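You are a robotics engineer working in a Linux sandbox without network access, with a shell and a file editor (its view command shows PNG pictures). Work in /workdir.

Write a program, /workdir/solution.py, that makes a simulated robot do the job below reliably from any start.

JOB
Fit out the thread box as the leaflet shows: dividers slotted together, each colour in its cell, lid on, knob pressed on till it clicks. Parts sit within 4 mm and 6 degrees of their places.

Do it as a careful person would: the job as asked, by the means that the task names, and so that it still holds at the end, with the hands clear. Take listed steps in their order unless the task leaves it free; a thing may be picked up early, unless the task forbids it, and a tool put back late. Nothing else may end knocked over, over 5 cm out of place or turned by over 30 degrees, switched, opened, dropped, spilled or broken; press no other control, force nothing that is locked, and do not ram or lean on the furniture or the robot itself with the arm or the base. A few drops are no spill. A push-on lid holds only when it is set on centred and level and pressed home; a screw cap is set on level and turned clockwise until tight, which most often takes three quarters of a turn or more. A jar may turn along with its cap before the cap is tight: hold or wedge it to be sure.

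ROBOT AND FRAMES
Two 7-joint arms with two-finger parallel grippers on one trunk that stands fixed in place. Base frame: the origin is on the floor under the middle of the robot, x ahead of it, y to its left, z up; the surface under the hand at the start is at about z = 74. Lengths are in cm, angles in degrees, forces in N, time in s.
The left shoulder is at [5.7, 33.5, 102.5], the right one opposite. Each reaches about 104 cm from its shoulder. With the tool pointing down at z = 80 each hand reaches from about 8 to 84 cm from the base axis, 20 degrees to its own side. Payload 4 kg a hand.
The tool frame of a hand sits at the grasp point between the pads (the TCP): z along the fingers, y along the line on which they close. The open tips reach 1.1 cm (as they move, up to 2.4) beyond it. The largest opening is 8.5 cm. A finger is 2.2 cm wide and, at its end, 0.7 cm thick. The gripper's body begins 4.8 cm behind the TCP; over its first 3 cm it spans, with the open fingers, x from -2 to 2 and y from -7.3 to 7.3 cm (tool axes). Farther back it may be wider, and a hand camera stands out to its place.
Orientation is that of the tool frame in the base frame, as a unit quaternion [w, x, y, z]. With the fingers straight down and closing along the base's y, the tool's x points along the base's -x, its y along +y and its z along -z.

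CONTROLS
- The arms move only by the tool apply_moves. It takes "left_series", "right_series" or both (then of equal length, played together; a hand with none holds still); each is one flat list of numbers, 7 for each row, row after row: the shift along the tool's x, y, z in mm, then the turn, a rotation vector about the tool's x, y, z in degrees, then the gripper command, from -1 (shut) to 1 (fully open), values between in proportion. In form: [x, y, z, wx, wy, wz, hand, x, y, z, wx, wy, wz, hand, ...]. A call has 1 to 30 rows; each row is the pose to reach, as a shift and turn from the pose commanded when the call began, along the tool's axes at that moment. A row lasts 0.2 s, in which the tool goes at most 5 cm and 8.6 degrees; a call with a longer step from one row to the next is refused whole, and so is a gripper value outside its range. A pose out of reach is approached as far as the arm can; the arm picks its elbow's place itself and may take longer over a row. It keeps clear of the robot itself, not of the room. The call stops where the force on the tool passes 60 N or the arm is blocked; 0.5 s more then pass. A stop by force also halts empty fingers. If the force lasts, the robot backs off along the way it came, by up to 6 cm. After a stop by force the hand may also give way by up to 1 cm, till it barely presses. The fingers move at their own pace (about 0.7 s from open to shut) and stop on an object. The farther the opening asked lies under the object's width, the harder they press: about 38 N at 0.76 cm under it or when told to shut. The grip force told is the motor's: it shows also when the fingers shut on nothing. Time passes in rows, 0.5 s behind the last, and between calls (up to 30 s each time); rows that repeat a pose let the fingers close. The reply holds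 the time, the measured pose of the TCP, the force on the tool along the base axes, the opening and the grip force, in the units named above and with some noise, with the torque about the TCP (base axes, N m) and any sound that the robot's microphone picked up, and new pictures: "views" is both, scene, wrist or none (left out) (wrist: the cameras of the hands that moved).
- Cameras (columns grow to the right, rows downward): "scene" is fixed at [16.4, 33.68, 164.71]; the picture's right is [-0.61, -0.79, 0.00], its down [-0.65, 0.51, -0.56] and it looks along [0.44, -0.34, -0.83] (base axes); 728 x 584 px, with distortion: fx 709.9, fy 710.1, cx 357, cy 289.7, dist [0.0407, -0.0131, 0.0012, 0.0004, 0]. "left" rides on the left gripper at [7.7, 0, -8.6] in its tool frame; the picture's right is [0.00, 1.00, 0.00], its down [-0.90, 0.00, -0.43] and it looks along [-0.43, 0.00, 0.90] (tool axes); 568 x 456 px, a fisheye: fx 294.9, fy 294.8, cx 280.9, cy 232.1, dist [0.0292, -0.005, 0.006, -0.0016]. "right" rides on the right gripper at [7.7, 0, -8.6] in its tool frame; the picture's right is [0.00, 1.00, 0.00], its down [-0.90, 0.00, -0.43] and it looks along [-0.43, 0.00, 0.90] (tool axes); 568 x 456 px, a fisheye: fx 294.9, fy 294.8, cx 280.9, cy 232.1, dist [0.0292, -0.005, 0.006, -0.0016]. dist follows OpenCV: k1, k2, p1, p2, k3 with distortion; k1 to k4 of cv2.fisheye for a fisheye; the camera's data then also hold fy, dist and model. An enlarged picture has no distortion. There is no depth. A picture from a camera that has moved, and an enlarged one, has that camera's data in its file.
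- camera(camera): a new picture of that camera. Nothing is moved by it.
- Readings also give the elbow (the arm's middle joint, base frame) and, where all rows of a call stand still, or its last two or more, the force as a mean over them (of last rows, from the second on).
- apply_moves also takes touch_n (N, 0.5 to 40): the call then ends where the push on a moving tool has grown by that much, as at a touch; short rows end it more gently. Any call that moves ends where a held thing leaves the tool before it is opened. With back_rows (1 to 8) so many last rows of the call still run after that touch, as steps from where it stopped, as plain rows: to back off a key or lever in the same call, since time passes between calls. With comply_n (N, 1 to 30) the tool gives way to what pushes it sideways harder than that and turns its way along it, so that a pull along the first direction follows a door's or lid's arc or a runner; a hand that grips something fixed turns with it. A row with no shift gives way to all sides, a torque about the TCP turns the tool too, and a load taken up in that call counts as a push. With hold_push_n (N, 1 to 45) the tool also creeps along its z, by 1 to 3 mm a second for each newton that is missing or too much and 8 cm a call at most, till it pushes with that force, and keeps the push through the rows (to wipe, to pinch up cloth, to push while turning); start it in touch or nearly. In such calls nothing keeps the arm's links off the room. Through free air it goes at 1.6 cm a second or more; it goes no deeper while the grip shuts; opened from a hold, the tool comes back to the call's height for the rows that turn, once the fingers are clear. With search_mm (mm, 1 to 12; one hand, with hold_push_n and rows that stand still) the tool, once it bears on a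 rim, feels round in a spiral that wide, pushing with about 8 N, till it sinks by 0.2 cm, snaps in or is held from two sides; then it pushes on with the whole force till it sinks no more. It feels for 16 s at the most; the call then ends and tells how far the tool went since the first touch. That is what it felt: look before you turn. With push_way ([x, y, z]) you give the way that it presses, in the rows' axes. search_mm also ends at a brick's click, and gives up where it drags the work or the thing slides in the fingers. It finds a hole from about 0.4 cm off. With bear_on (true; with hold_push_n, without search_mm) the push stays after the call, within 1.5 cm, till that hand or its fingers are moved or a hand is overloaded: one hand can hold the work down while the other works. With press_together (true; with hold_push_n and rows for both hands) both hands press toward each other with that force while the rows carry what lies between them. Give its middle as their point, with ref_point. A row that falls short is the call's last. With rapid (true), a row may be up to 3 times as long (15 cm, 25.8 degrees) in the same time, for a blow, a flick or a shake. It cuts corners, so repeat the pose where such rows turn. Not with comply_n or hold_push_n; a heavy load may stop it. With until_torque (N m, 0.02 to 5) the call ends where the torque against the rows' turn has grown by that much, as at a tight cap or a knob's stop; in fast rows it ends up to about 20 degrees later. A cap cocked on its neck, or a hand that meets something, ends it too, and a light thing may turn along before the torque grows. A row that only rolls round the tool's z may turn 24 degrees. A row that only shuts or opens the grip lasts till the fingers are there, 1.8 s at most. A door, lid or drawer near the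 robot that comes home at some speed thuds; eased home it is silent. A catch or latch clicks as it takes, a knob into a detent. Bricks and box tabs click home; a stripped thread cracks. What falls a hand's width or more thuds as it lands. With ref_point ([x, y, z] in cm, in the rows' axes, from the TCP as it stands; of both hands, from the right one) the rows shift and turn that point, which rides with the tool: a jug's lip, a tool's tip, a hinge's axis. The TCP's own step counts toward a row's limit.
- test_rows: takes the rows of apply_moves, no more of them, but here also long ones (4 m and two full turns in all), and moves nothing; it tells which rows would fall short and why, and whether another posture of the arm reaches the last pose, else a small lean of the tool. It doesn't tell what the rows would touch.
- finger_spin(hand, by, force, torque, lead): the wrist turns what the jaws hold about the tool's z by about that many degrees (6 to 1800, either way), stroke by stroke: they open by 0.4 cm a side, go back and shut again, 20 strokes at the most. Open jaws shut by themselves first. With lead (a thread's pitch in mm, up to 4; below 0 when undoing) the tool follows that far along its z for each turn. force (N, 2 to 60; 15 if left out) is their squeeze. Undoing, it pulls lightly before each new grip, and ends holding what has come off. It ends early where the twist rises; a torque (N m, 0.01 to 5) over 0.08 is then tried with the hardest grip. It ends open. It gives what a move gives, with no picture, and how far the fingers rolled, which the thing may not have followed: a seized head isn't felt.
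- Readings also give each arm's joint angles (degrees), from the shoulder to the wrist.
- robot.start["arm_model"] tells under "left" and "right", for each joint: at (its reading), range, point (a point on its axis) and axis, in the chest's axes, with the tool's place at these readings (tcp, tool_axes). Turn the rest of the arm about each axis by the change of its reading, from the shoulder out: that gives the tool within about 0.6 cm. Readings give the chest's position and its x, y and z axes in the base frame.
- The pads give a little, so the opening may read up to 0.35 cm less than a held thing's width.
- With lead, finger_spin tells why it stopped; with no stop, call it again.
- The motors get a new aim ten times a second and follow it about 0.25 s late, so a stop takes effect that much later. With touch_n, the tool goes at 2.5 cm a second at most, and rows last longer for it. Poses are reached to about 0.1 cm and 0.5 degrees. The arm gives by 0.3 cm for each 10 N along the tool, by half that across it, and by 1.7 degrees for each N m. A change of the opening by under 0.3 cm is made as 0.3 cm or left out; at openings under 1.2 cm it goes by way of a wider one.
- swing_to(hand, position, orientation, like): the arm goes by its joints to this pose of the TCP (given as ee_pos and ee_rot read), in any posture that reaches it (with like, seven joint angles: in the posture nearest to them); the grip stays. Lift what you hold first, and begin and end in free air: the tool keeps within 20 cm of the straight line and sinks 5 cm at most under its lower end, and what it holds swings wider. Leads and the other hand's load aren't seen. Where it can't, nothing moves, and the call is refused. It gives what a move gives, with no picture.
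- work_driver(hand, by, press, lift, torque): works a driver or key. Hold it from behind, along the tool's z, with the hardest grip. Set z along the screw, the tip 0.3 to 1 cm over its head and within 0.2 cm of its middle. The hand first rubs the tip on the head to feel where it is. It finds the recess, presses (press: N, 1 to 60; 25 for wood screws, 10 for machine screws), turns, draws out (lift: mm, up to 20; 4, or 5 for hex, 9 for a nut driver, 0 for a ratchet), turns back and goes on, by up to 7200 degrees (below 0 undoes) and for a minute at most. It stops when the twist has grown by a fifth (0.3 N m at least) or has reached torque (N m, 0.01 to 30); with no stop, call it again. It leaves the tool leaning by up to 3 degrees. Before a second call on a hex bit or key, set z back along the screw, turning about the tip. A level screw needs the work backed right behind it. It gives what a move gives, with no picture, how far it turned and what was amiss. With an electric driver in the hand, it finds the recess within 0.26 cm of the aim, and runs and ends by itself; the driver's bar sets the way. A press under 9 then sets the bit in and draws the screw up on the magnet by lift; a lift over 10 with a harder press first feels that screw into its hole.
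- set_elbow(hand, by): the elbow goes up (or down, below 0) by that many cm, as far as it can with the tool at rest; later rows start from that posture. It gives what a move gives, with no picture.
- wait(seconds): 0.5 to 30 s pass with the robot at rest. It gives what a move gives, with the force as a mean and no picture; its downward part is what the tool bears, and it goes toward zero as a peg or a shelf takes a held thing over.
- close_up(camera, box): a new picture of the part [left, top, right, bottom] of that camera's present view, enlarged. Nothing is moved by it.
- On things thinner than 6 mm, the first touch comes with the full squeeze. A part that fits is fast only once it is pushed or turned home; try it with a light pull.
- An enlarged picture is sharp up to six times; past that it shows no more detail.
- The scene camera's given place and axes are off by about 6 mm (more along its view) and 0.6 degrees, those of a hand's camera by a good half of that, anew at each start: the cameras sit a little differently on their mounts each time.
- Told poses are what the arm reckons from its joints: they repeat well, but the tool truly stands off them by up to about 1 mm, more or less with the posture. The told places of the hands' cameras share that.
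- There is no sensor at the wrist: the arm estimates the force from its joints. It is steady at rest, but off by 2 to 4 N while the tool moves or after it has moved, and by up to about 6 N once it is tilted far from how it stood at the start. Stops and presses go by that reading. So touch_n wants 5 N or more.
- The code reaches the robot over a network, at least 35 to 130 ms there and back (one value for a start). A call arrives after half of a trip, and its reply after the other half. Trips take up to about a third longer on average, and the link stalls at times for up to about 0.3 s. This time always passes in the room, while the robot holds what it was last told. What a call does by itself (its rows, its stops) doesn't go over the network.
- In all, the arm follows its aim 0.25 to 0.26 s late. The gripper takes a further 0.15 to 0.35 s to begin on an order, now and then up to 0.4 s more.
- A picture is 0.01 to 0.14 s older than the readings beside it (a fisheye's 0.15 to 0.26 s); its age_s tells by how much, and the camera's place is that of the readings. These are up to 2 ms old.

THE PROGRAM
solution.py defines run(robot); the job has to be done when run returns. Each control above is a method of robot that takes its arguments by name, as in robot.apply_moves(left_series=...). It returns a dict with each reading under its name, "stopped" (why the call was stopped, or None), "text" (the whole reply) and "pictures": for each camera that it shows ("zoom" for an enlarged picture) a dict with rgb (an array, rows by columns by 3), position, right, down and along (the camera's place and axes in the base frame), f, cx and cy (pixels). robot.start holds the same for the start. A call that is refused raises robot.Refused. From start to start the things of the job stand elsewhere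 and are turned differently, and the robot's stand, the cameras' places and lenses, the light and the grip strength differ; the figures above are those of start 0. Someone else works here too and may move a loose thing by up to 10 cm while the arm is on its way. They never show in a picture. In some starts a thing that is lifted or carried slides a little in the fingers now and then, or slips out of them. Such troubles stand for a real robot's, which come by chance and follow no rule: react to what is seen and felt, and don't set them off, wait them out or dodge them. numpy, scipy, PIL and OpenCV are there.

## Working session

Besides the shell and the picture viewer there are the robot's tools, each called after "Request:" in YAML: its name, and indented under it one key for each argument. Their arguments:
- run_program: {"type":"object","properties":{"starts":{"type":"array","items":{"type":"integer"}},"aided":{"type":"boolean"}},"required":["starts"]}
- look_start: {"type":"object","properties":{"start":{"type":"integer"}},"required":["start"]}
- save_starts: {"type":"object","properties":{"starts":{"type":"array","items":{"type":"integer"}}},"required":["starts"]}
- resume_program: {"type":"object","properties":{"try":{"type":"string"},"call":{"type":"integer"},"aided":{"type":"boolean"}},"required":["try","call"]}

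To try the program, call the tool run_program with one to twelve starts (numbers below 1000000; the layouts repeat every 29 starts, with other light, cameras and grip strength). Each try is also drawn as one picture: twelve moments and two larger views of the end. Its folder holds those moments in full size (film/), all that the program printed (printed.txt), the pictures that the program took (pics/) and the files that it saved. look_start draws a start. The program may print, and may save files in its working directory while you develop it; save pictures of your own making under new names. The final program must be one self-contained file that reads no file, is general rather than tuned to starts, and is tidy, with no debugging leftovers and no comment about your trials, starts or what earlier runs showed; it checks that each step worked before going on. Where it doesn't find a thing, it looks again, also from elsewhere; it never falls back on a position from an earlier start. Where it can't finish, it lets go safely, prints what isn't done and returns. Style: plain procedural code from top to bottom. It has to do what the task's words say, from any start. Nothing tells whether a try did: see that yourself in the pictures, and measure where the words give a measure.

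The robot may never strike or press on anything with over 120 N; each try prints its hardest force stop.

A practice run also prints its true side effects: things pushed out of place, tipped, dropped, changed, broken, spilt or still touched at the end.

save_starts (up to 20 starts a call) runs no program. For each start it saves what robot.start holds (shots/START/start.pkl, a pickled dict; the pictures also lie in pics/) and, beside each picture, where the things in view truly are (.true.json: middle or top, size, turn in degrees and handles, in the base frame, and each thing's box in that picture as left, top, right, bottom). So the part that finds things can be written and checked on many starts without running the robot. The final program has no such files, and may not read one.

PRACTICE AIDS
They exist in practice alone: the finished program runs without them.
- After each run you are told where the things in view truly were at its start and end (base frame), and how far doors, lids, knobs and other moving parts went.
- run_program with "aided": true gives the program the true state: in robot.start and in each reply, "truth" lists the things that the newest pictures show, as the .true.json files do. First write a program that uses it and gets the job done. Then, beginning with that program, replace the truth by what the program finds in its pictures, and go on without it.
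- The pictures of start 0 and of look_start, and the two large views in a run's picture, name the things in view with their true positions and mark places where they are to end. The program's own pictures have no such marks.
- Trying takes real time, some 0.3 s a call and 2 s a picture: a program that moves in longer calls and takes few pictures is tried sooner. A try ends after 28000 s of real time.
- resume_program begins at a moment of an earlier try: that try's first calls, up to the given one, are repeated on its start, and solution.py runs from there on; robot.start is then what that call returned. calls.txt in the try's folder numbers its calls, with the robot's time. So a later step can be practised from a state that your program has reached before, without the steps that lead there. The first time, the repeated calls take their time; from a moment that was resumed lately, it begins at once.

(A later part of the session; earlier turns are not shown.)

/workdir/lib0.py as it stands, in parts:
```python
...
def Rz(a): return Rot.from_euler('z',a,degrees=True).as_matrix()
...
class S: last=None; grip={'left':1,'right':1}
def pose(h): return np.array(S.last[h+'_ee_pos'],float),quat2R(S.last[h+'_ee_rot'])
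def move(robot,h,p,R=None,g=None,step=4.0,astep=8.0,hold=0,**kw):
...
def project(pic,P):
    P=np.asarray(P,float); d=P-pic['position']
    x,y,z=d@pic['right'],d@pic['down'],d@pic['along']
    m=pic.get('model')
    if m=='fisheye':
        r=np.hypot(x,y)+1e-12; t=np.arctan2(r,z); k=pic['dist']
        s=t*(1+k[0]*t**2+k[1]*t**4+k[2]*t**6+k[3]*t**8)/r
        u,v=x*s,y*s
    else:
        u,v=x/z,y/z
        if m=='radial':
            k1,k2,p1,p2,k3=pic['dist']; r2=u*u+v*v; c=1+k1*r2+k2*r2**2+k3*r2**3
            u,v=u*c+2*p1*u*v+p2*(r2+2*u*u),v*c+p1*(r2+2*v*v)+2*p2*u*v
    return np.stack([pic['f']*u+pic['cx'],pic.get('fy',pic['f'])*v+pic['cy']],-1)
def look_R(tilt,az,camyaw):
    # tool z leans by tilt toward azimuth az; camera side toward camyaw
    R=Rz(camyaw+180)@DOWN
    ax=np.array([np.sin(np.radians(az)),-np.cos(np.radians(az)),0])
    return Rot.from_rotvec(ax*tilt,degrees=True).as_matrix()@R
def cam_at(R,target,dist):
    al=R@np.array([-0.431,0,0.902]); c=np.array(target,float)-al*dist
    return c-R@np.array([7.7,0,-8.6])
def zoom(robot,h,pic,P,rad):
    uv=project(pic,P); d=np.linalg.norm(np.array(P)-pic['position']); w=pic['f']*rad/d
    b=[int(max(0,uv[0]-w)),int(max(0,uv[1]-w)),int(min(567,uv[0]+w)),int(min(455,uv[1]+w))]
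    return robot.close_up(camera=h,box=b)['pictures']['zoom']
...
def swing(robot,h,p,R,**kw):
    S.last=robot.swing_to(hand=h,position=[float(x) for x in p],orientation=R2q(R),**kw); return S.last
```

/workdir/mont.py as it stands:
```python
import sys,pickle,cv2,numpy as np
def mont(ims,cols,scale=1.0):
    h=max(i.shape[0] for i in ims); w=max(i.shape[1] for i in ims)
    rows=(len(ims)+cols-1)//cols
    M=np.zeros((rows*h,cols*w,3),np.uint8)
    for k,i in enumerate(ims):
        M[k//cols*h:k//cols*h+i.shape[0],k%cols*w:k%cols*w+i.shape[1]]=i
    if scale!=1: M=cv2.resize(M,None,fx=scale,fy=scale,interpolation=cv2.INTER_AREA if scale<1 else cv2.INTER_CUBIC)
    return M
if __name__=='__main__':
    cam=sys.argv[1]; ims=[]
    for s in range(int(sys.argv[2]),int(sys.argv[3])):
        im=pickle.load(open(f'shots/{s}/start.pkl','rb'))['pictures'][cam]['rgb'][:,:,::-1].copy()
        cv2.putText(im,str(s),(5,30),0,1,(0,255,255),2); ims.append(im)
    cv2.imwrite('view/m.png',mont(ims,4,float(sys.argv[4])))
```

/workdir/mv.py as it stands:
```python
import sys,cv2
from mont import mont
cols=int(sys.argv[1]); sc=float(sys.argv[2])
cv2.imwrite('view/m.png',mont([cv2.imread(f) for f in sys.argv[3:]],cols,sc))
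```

Request:
run_program:
  starts: [27]
  aided: true

```text
start 27: the program ran to its end; ended at 95 s after 46 calls; force stops 0; side effects: none; picture: runs/005_start27/film.png
truly, at the start (base frame, cm): thread box middle [61.2, 0.9, 76.8], turned -179.0 degrees; slotted divider middle [64.9, 28.2, 76.4], turned -90.0 degrees; slotted divider middle [68.7, 28.2, 76.4], turned -90.0 degrees; slotted divider middle [72.5, 28.2, 76.4], turned -90.0 degrees; slotted divider middle [76.3, 28.2, 76.4], turned -90.0 degrees; red reel middle [42.3, 31.2, 75.7], turned -93.0 degrees; orange reel middle [58.3, 38.2, 77.5], turned -90.0 degrees; yellow reel middle [48.8, 38.3, 77.5], turned -17.0 degrees; green reel middle [42.4, -40.1, 75.7], turned -90.0 degrees; blue reel middle [58.2, 14.9, 77.5], turned -164.0 degrees; purple reel middle [49.5, -17.1, 77.5], turned -179.0 degrees; pink reel middle [57.0, 23.2, 77.5], turned -91.0 degrees; white reel middle [49.7, 19.1, 77.5], turned -7.0 degrees; black reel middle [58.2, 29.7, 77.5], turned 111.0 degrees; window lid middle [68.1, -28.1, 78.2], turned -90.0 degrees; lid knob middle [54.7, -47.0, 75.1], turned -151.0 degrees
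truly, at the end (base frame, cm): thread box middle [61.2, 0.9, 76.8], turned -179.0 degrees; slotted divider middle [64.9, 28.2, 76.4], turned -90.0 degrees; slotted divider middle [68.7, 28.2, 76.4], turned -90.0 degrees; slotted divider middle [72.5, 28.2, 76.4], turned -90.0 degrees; slotted divider middle [76.3, 28.2, 76.4], turned -90.0 degrees; red reel middle [42.3, 31.2, 75.7], turned -93.0 degrees; orange reel middle [58.3, 38.2, 77.5], turned -90.0 degrees; yellow reel middle [48.8, 38.3, 77.5], turned -17.0 degrees; green reel middle [42.4, -40.1, 75.7], turned -90.0 degrees; blue reel middle [58.2, 14.9, 77.5], turned -164.0 degrees; purple reel middle [49.5, -17.1, 77.5], turned -179.0 degrees; pink reel middle [57.0, 23.2, 77.5], turned -91.0 degrees; white reel middle [49.7, 19.1, 77.5], turned -7.0 degrees; black reel middle [58.2, 29.7, 77.5], turned 111.0 degrees; window lid middle [68.1, -28.1, 78.2], turned -90.0 degrees; lid knob middle [54.7, -47.0, 75.1], turned -151.0 degrees
left [58.3  2.  89.7] [58.29, 1.91, 89.72] [20.7, 35.9, -19.9, 93.9, 34.6, 31.8, -41.1]
left [61.2 -5.3 89. ] [61.11, -5.36, 89.01] [38.6, 58.8, 13.1, 39.4, -11.2, 82.5, -120.2]
left [63.5 28.2 88.1] [63.47, 28.25, 88.04] [37.9, 37.5, 47.4, 109.4, -69.4, 26.2, -124.5]
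left [37.5 31.2 83.9] [37.43, 31.18, 89.14] [-129.8, -7.4, -124.2, 145.2, -54.4, 9.7, -123.5]
left [47.1 31.2 83.9] [47.08, 31.24, 83.84] [-9.3, 47.4, -19.6, 83.8, 11.5, 76.1, -12.7]
right [ 57.7 -28.1  89.5] [57.69, -28.11, 89.49] [-23.2, 31.5, -42.6, 126.5, 117.9, 28.3, 62.0]
right [ 65.  -28.1  92.1] [64.91, -28.1, 92.18] [21.5, 30.7, 23.1, 97.6, -20.2, 29.9, 11.5]
right [ 51.5 -47.   82. ] [51.61, -47.0, 82.03] [-33.2, 32.3, -13.2, 123.1, -53.7, 3.3, 76.7]
right [ 50.8 -47.   81.7] [50.81, -46.88, 81.64] [-3.1, 34.5, 30.9, 129.6, -106.3, 30.8, -53.5]
right [61.2  5.3 91.5] [61.18, 5.24, 91.52] [32.3, 58.7, -8.8, 35.4, 7.6, 86.3, 52.7]
```

View /workdir/view/m.png

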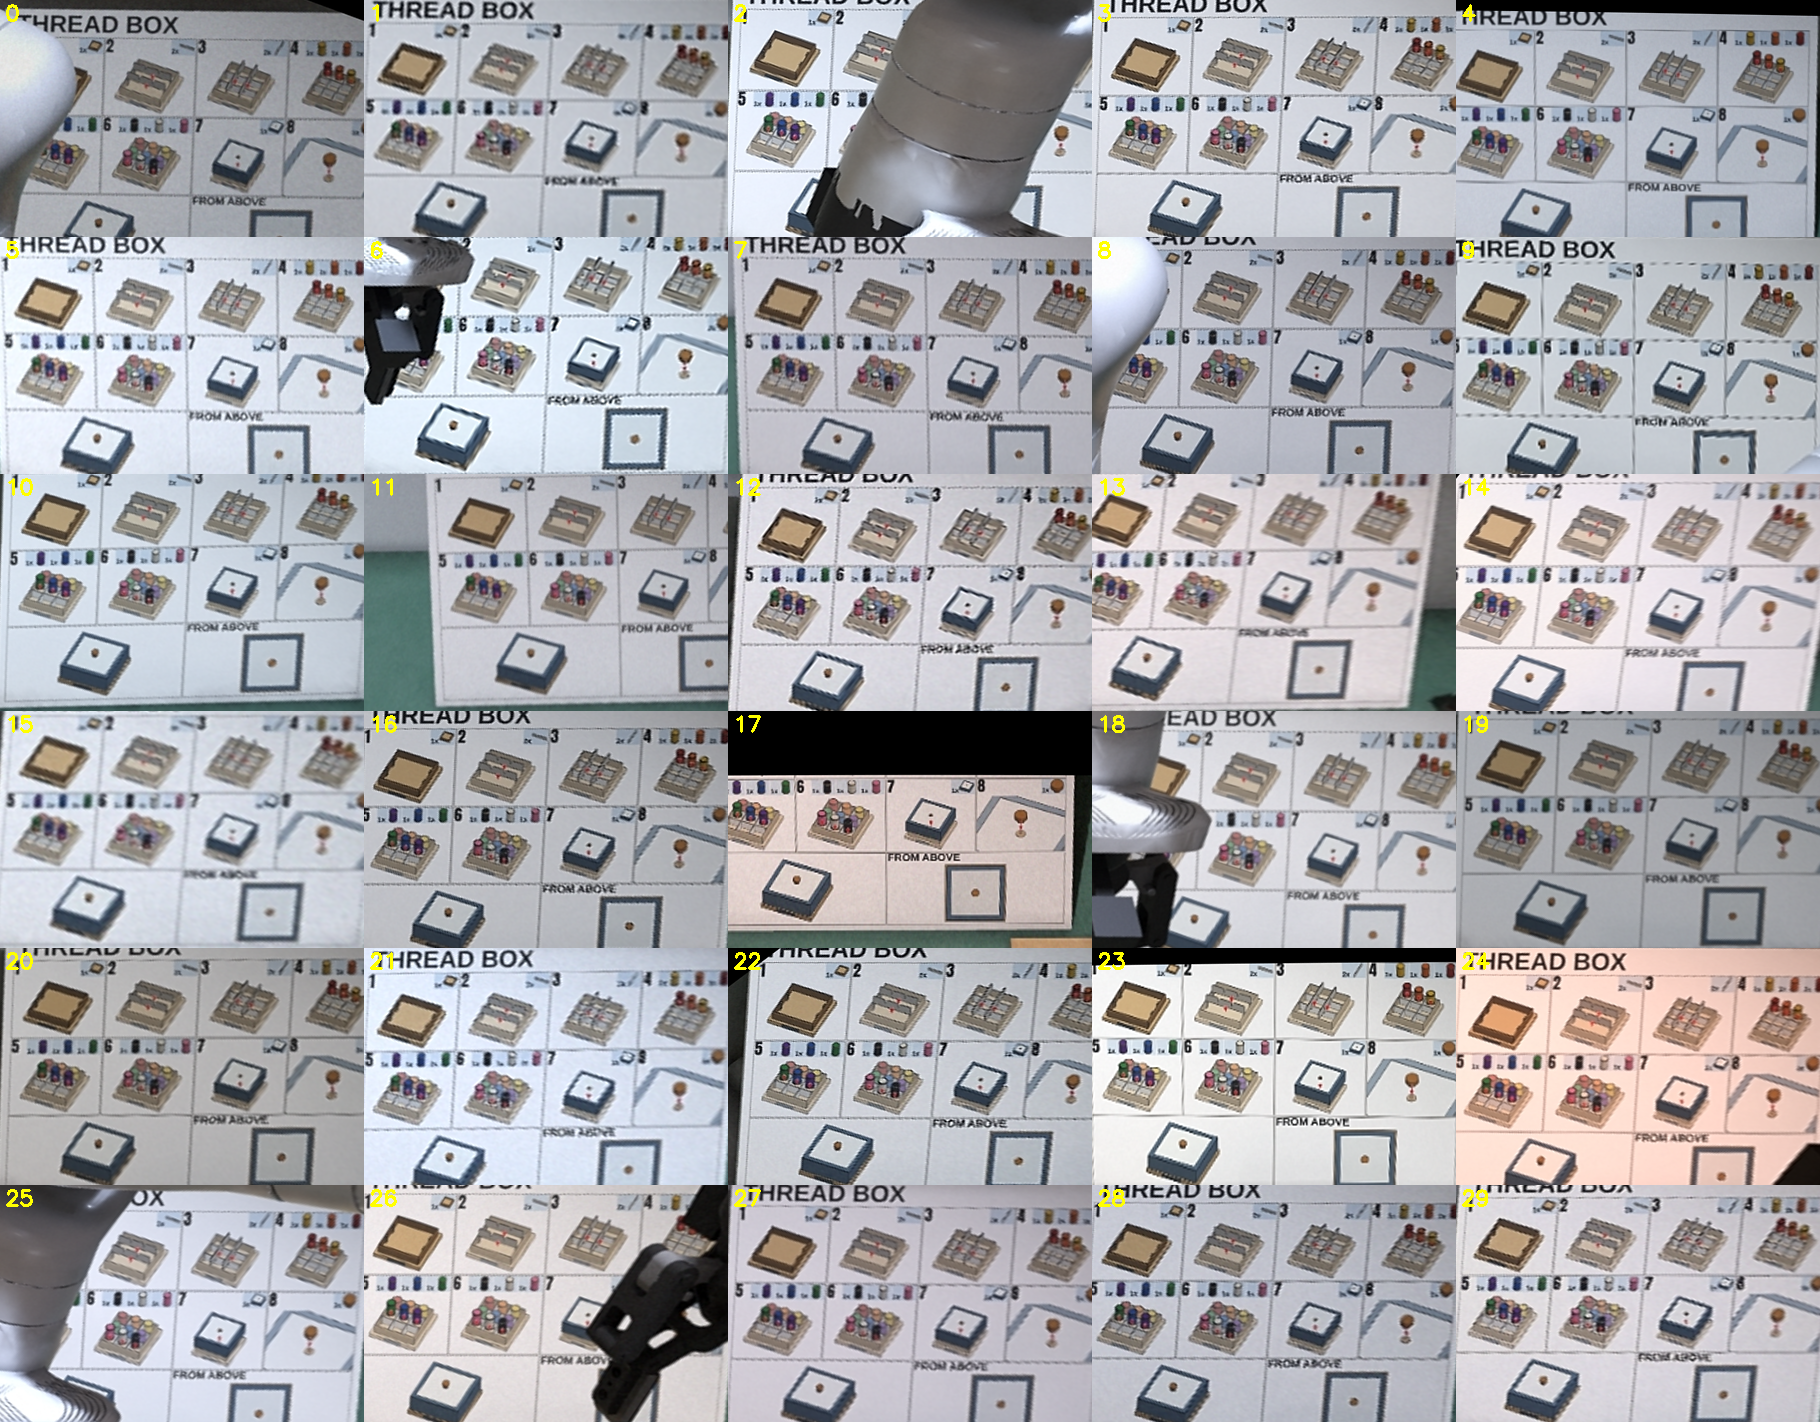

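```bash
cd /workdir; P=runs/005_start27/pics; ls $P/*zoom.png | xargs -n1 basename | tr '\n' ' '; python3 mv.py 3 1 $(ls $P/*zoom.png | head -6); cp view/m.png view/m1.png;  python3 mv.py 4 0.8 $(ls $P/*zoom.png | tail -n +7)
```

```text
004_zoom.png 005_zoom.png 006_zoom.png 011_zoom.png 016_zoom.png 017_zoom.png 022_zoom.png 027_zoom.png 034_zoom.png 035_zoom.png 040_zoom.png 041_zoom.png 046_zoom.png 051_zoom.png 056_zoom.png 
```

View /workdir/view/m1.png

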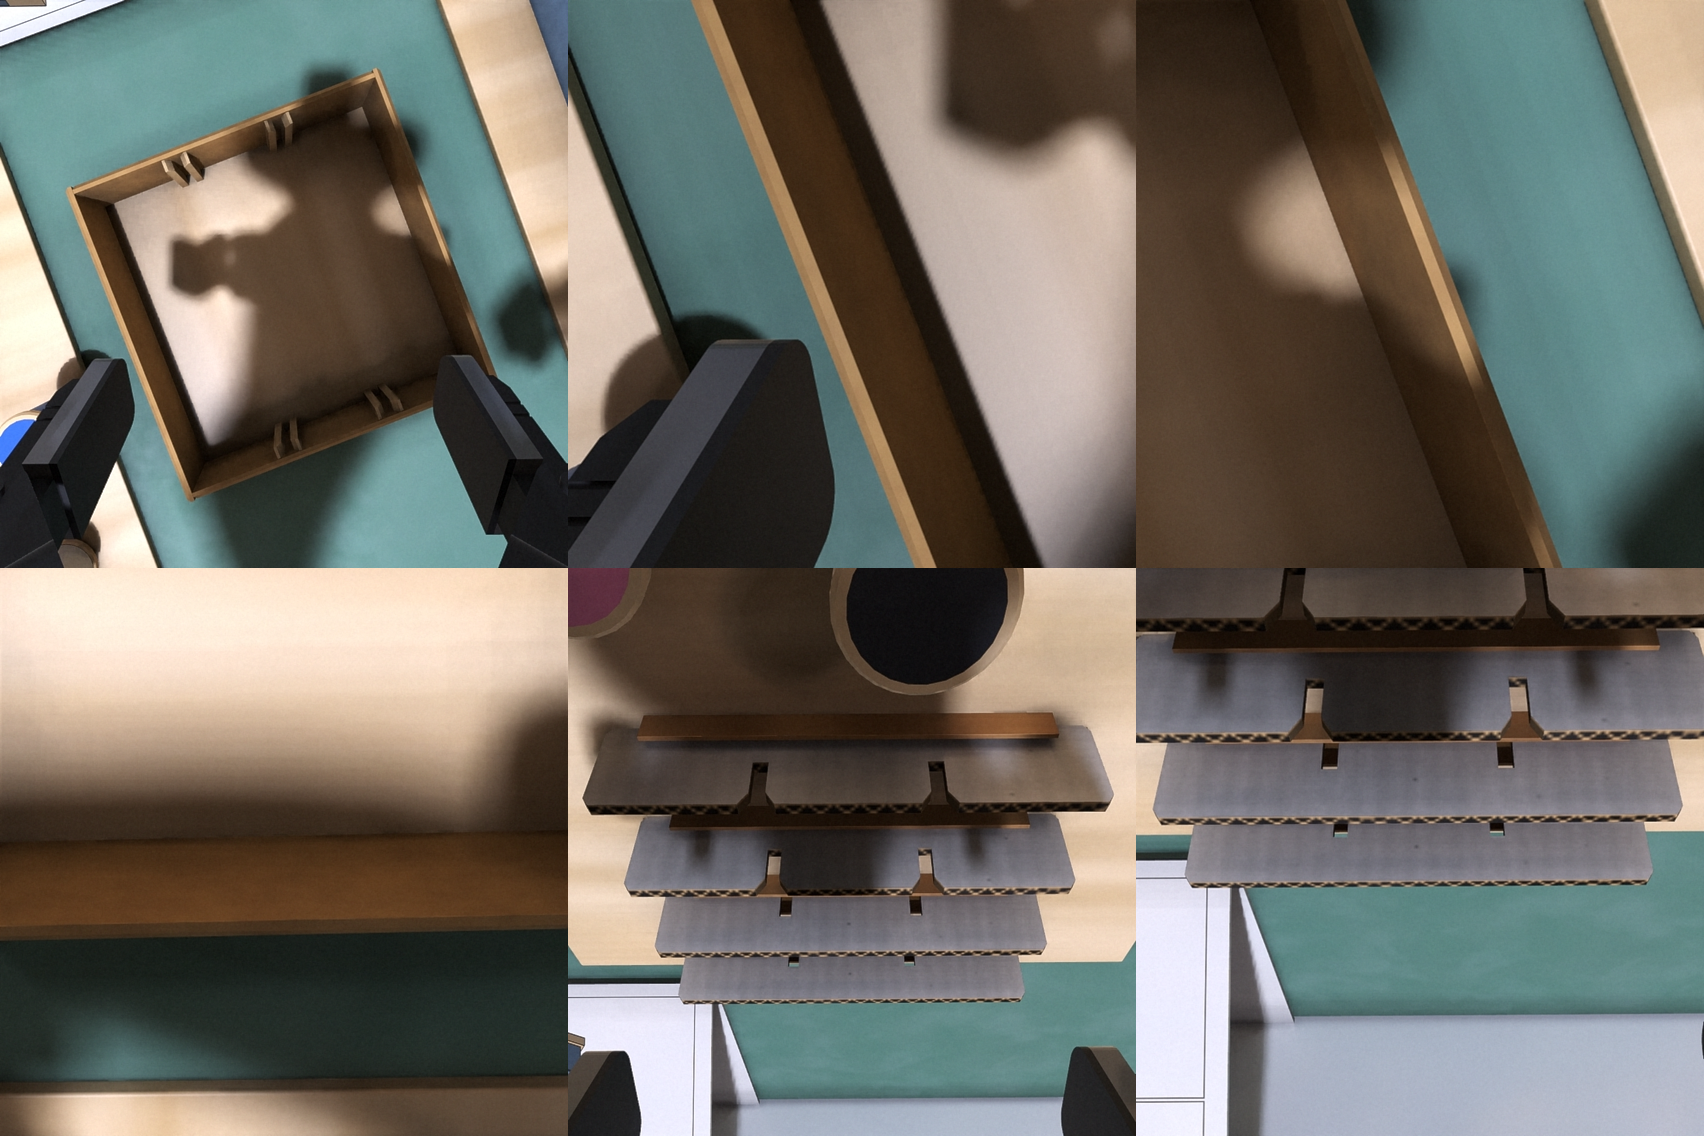

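View /workdir/view/m.png

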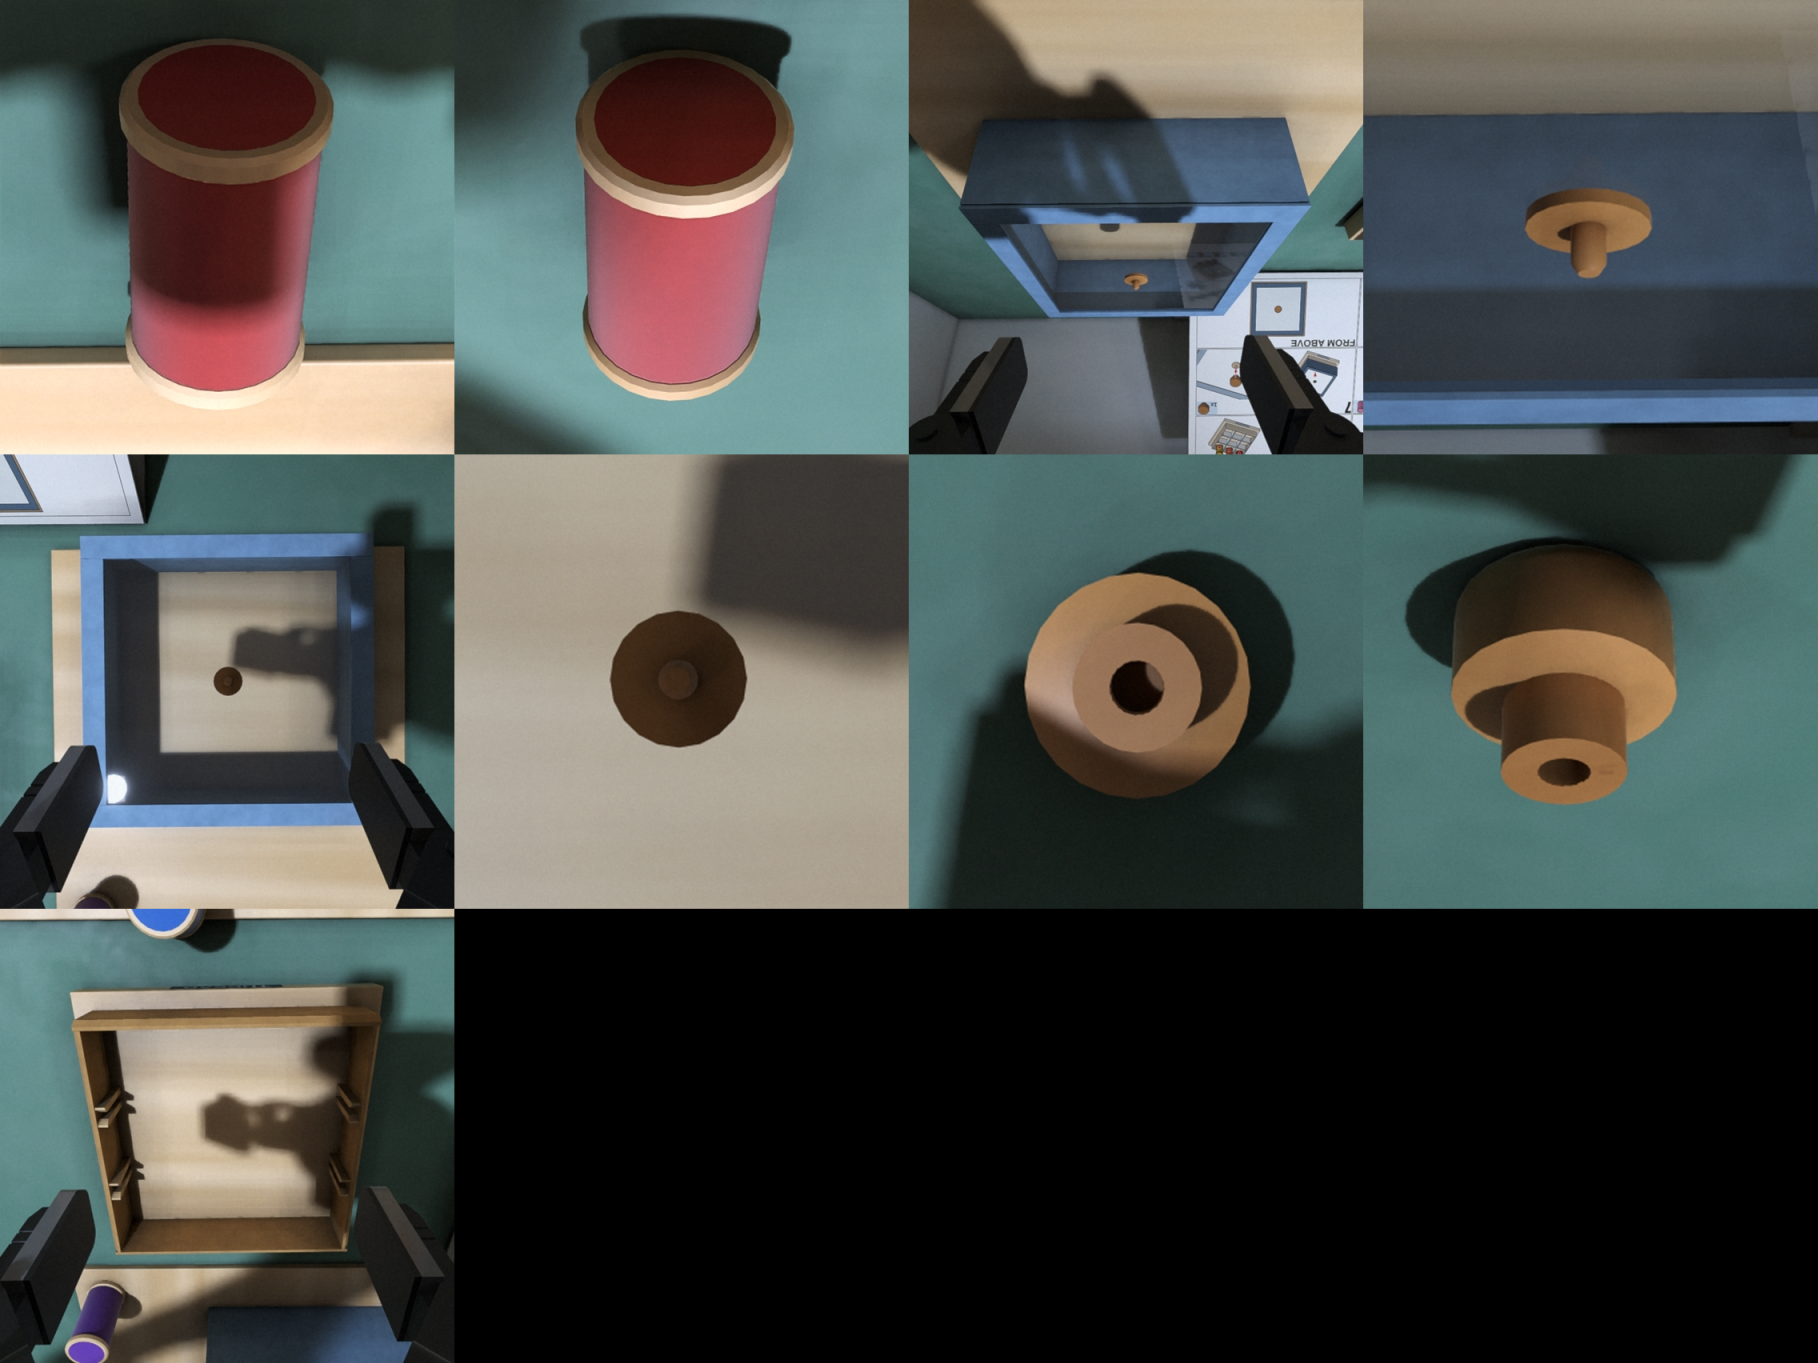

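```bash
cd /workdir; P=runs/005_start27/pics; python3 - <<'E'
import cv2,numpy as np
from mont import mont
P='runs/005_start27/pics/'
g=lambda f:(255*(cv2.imread(P+f)/255.)**0.55).astype(np.uint8)
a=cv2.resize(g('022_zoom.png')[30:260,130:440],None,fx=2,fy=2,interpolation=cv2.INTER_CUBIC)
b=cv2.resize(g('027_zoom.png')[50:280,130:440],None,fx=2,fy=2,interpolation=cv2.INTER_CUBIC)
c=cv2.resize(g('016_zoom.png')[0:150,240:480],None,fx=2.5,fy=2.5,interpolation=cv2.INTER_CUBIC)
cv2.imwrite('view/m1.png',mont([a,b,c],3))
E
cat lib0.py > solution.py; cat >> solution.py <<'E'
import time
def run(robot):
    S.last=robot.start; t0=time.time()
    # the left hand looks at the right one
    RR=look_R(0,0,0)
    swing(robot,'right',[50,-15,100],RR)
    R=look_R(65,-90,-90)
    p=cam_at(R,[50,-15,108],38); print(p)
    swing(robot,'left',p,R)
    r=move(robot,'left',p,R,views='wrist',hold=2); pic=r['pictures']['left']
    zoom(robot,'left',pic,[52,-15,110],14)
    r=move(robot,'right',[50,-15,100],look_R(0,0,90),hold=2)
    zoom(robot,'left',pic,[50,-15,110],14)
    for g in (0.5,0.0,-0.5,-0.7,-0.85,-1):
        r=move(robot,'right',[50,-15,100],look_R(0,0,90),g=g,hold=7); print(g,r['right_finger_gap'],r['right_grasp_force'],r['time_s'])
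        if g in(0,-0.7): zoom(robot,'left',pic,[50,-15,103],7)
    for g in (-1,0,1):
        move(robot,'right',[42,-15,80],look_R(0,0,0),g=g,hold=5)
        r=move(robot,'right',[42,-15,74],look_R(0,0,0),touch_n=5,step=0.3); print(r['right_ee_pos'],r['right_ft_force'],r['time_s'])
        r=robot.wait(seconds=1); S.last=r; print(r['right_ee_pos'],r['right_ft_force'])
        r=move(robot,'right',pose('right')[0]+[0,0,3],look_R(0,0,0)); print(r['right_ee_pos'],r['right_ft_force'])
    print(time.time()-t0)
E
```

```text
(no output)
```

Request:
run_program:
  starts: [17]

```text
start 17: the program ran to its end; ended at 64 s after 26 calls; force stops 0; side effects: none; picture: runs/006_start17/film.png
truly, at the start (base frame, cm): thread box middle [68.2, 8.0, 76.8], turned -176.0 degrees; slotted divider middle [73.9, 35.8, 76.4], turned -92.0 degrees; slotted divider middle [77.7, 35.7, 76.4], turned -92.0 degrees; slotted divider middle [81.5, 35.5, 76.4], turned -92.0 degrees; slotted divider middle [85.3, 35.4, 76.4], turned -92.0 degrees; red reel middle [57.0, 39.3, 77.5], turned -57.0 degrees; orange reel middle [67.6, 46.0, 77.5], turned -92.0 degrees; yellow reel middle [61.1, 48.1, 77.5], turned 93.0 degrees; green reel middle [61.4, -25.0, 77.5], turned 173.0 degrees; blue reel middle [64.2, 32.3, 77.5], turned -109.0 degrees; purple reel middle [65.6, -17.9, 77.5], turned -76.0 degrees; pink reel middle [60.7, 25.5, 77.5], turned -74.0 degrees; white reel middle [58.0, 33.1, 77.5], turned -122.0 degrees; black reel middle [67.4, 39.4, 77.5], turned -92.0 degrees; window lid middle [80.9, -23.1, 78.2], turned -15.0 degrees; lid knob middle [55.9, -31.6, 75.1], turned -33.0 degrees
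truly, at the end (base frame, cm): thread box middle [68.2, 8.0, 76.8], turned -176.0 degrees; slotted divider middle [73.9, 35.8, 76.4], turned -92.0 degrees; slotted divider middle [77.7, 35.7, 76.4], turned -92.0 degrees; slotted divider middle [81.5, 35.5, 76.4], turned -92.0 degrees; slotted divider middle [85.3, 35.4, 76.4], turned -92.0 degrees; orange reel middle [67.6, 46.0, 77.5], turned -92.0 degrees; yellow reel middle [61.1, 48.1, 77.5], turned 93.0 degrees; green reel middle [61.4, -25.0, 77.5], turned 173.0 degrees; blue reel middle [64.2, 32.3, 77.5], turned -109.0 degrees; purple reel middle [65.6, -17.9, 77.5], turned -76.0 degrees; black reel middle [67.4, 39.4, 77.5], turned -92.0 degrees; window lid middle [80.9, -23.1, 78.2], turned -15.0 degrees; lid knob middle [55.9, -31.6, 75.1], turned -33.0 degrees; lid board middle [72.8, -17.8, 74.3], turned -90.0 degrees
[ 50.           4.60287746 126.71608546]
0.5 6.4 0.0 25.9
0.0 4.19 0.0 28.1
-0.5 2.11 0.2 30.4
-0.7 1.31 0.1 32.6
-0.85 0.64 0.0 35.0
-1 0.0 15.9 37.2
STOP stopped in row 14 (right hand): the force on the tool changed by as much as was asked; the commanded pose now lies on the row's line, as far along as the tool got
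[41.99, -15.01, 76.4] [-0.7, -1.7, 2.2] 44.7
[41.99, -14.99, 76.4] [-0.7, -1.5, 1.8]
[42.0, -14.98, 79.38] [0.1, -1.2, -1.1]
STOP stopped in row 15 (right hand): the force on the tool changed by as much as was asked; the commanded pose now lies on the row's line, as far along as the tool got
[41.97, -14.99, 76.25] [-0.3, -1.3, 1.7] 52.6
[41.98, -14.98, 76.24] [-0.3, -1.1, 1.4]
[42.0, -14.97, 79.29] [0.2, -1.4, 0.9]
STOP stopped in row 19 (right hand): the force on the tool changed by as much as was asked; the commanded pose now lies on the row's line, as far along as the tool got
[42.0, -14.98, 75.11] [0.4, -1.5, 0.9] 61.2
[42.02, -14.98, 75.12] [0.6, -1.9, 0.6]
[42.04, -15.0, 78.15] [0.2, -0.5, -0.6]
37.11422610282898
```

View /workdir/view/m1.png

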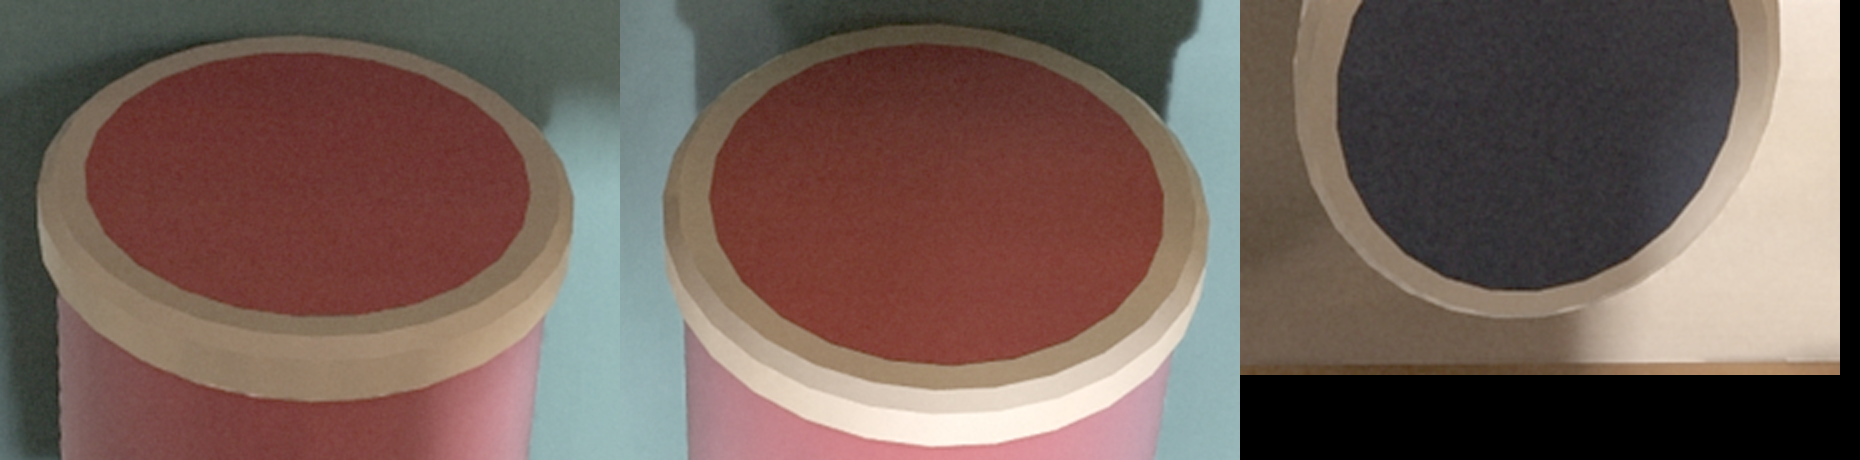

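```bash
cd /workdir; cat > ortho.py <<'E'
import json,cv2,numpy as np,glob
from lib0 import *
def load(f):
    p=json.load(open(f.replace('.png','.json')))
    for k in ('position','right','down','along'): p[k]=np.array(p[k],float)
    p['rgb']=cv2.imread(f)[:,:,::-1].copy(); return p
def ortho(p,O,U,V,ur,vr,res,gamma=0.6,grid=1):
    v,u=np.mgrid[vr[0]:vr[1]:res,ur[0]:ur[1]:res]
    P=np.array(O)+u[...,None]*np.array(U)+v[...,None]*np.array(V)
    uv=project(p,P).astype(np.float32)
    im=cv2.remap(p['rgb'][:,:,::-1].copy(),uv[...,0],uv[...,1],cv2.INTER_CUBIC)
    im=(255*(im/255.)**gamma).astype(np.uint8)
    if grid:
        o=im.copy()
        for a in np.arange(np.ceil(ur[0]/grid)*grid,ur[1],grid):
            x=int(round((a-ur[0])/res)); cv2.line(o,(x,0),(x,im.shape[0]),(0,255,255),1); cv2.putText(im,f'{a:g}',(x,10),0,.35,(0,0,255),1)
        for a in np.arange(np.ceil(vr[0]/grid)*grid,vr[1],grid):
            y=int(round((a-vr[0])/res)); cv2.line(o,(0,y),(im.shape[1],y),(0,255,255),1); cv2.putText(im,f'{a:g}',(0,y),0,.35,(0,0,255),1)
        im=cv2.addWeighted(im,.75,o,.25,0)
    return im
E
python3 - <<'E'
from ortho import *
from mont import mont
fs=sorted(glob.glob('runs/006_start17/pics/*zoom.png'))
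ims=[ortho(load(f),[50,-15,100],[1,0,0],[0,0,-1],r[0],r[1],r[2]) for f,r in zip(fs,[((-8,14),(-24,3),.045),((-10,10),(-24,3),.045),((-7,7),(-11,3.5),.027),((-6,6),(-11,3.5),.027)])]
cv2.imwrite('view/m.png',mont(ims,4))
E
```

```text
(no output)
```

View /workdir/view/m.png

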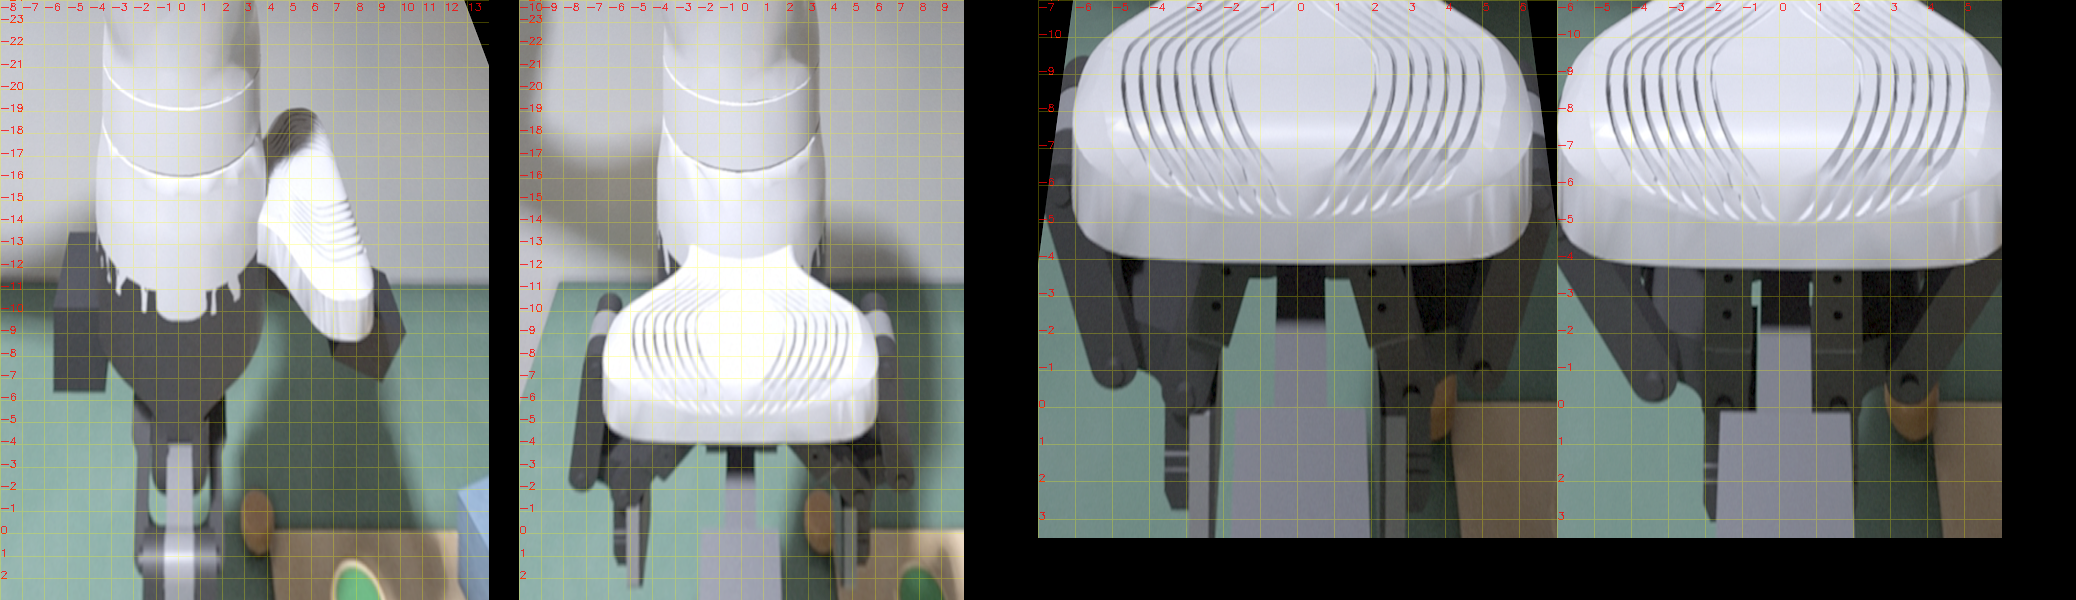

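```bash
cd /workdir; cat lib0.py > solution.py; cat >> solution.py <<'E'
def run(robot):
    S.last=robot.start
    P=np.array([52,-5,92.])
    A=look_R(90,90,270)   # fingers toward +y, camera below
    swing(robot,'left',[50,35,120],look_R(25,-90,-90))
    swing(robot,'right',P+[0,0,3],A)
    move(robot,'right',P,A,hold=2)
    R=look_R(25.5,-90,-90)
    p=cam_at(R,P+[0,-3,0],36); print(p)
    r=move(robot,'left',p,R,views='wrist',hold=2); pic=r['pictures']['left']
    for g in (1,-0.1,-0.85):
        r=move(robot,'right',P,A,g=g,hold=7); print(r['right_ee_pos'],r['right_ee_rot'],r['right_finger_gap'])
        zoom(robot,'left',pic,P+[0,-5,0],10)
    r=move(robot,'right',P,A@Rz(90),g=-0.1,hold=2); print(r['right_ee_pos'],r['right_ee_rot'],r['right_finger_gap'])
    zoom(robot,'left',pic,P+[0,-7,0],14)
E
```

```text
(no output)
```

Request:
run_program:
  starts: [17]

```text
start 17: the program ran to its end; ended at 37 s after 12 calls; force stops 0; side effects: none; picture: runs/007_start17/film.png
truly, at the start (base frame, cm): thread box middle [68.2, 8.0, 76.8], turned -176.0 degrees; slotted divider middle [73.9, 35.8, 76.4], turned -92.0 degrees; slotted divider middle [77.7, 35.7, 76.4], turned -92.0 degrees; slotted divider middle [81.5, 35.5, 76.4], turned -92.0 degrees; slotted divider middle [85.3, 35.4, 76.4], turned -92.0 degrees; red reel middle [57.0, 39.3, 77.5], turned -57.0 degrees; orange reel middle [67.6, 46.0, 77.5], turned -92.0 degrees; yellow reel middle [61.1, 48.1, 77.5], turned 93.0 degrees; green reel middle [61.4, -25.0, 77.5], turned 173.0 degrees; blue reel middle [64.2, 32.3, 77.5], turned -109.0 degrees; purple reel middle [65.6, -17.9, 77.5], turned -76.0 degrees; pink reel middle [60.7, 25.5, 77.5], turned -74.0 degrees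; white reel middle [58.0, 33.1, 77.5], turned -122.0 degrees; black reel middle [67.4, 39.4, 77.5], turned -92.0 degrees; window lid middle [80.9, -23.1, 78.2], turned -15.0 degrees; lid knob middle [55.9, -31.6, 75.1], turned -33.0 degrees
truly, at the end (base frame, cm): thread box middle [68.2, 8.0, 76.8], turned -176.0 degrees; slotted divider middle [73.9, 35.8, 76.4], turned -92.0 degrees; slotted divider middle [77.7, 35.7, 76.4], turned -92.0 degrees; slotted divider middle [81.5, 35.5, 76.4], turned -92.0 degrees; slotted divider middle [85.3, 35.4, 76.4], turned -92.0 degrees; red reel middle [57.0, 39.3, 77.5], turned -57.0 degrees; orange reel middle [67.6, 46.0, 77.5], turned -92.0 degrees; yellow reel middle [61.1, 48.1, 77.5], turned 93.0 degrees; green reel middle [61.4, -25.0, 77.5], turned 173.0 degrees; blue reel middle [64.2, 32.3, 77.5], turned -109.0 degrees; purple reel middle [65.6, -17.9, 77.5], turned -76.0 degrees; pink reel middle [60.7, 25.5, 77.5], turned -74.0 degrees; white reel middle [58.0, 33.1, 77.5], turned -122.0 degrees; black reel middle [67.4, 39.4, 77.5], turned -92.0 degrees; window lid middle [80.9, -23.1, 78.2], turned -15.0 degrees; lid board middle [72.8, -17.8, 74.3], turned -90.0 degrees
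STOP stopped in row 4 (right hand): the arm was blocked (upper arm on something outside); the commanded pose is now the measured one
[ 52.          -4.77744568 116.91139064]
[51.81, -4.65, 92.27] [-0.499, 0.504, -0.499, -0.499] 8.51
[51.94, -4.75, 92.19] [-0.499, 0.502, -0.498, -0.502] 3.81
[51.85, -4.8, 91.96] [-0.499, 0.503, -0.499, -0.5] 0.64
[52.39, -5.81, 91.61] [0.002, 0.009, 0.706, 0.708] 3.84
```

```bash
cd /workdir; python3 - <<'E'
from ortho import *
from mont import mont
fs=sorted(glob.glob('runs/007_start17/pics/*zoom.png'))
ims=[ortho(load(f),[52,-5,92],[1,0,0],[0,1,0],r[0],r[1],r[2]) for f,r in zip(fs,[((-8,8),(-14,3.5),.03)]*3+[((-12,12),(-22,3.5),.045)])]
cv2.imwrite('view/m.png',mont(ims,4))
E
```

```text
(no output)
```

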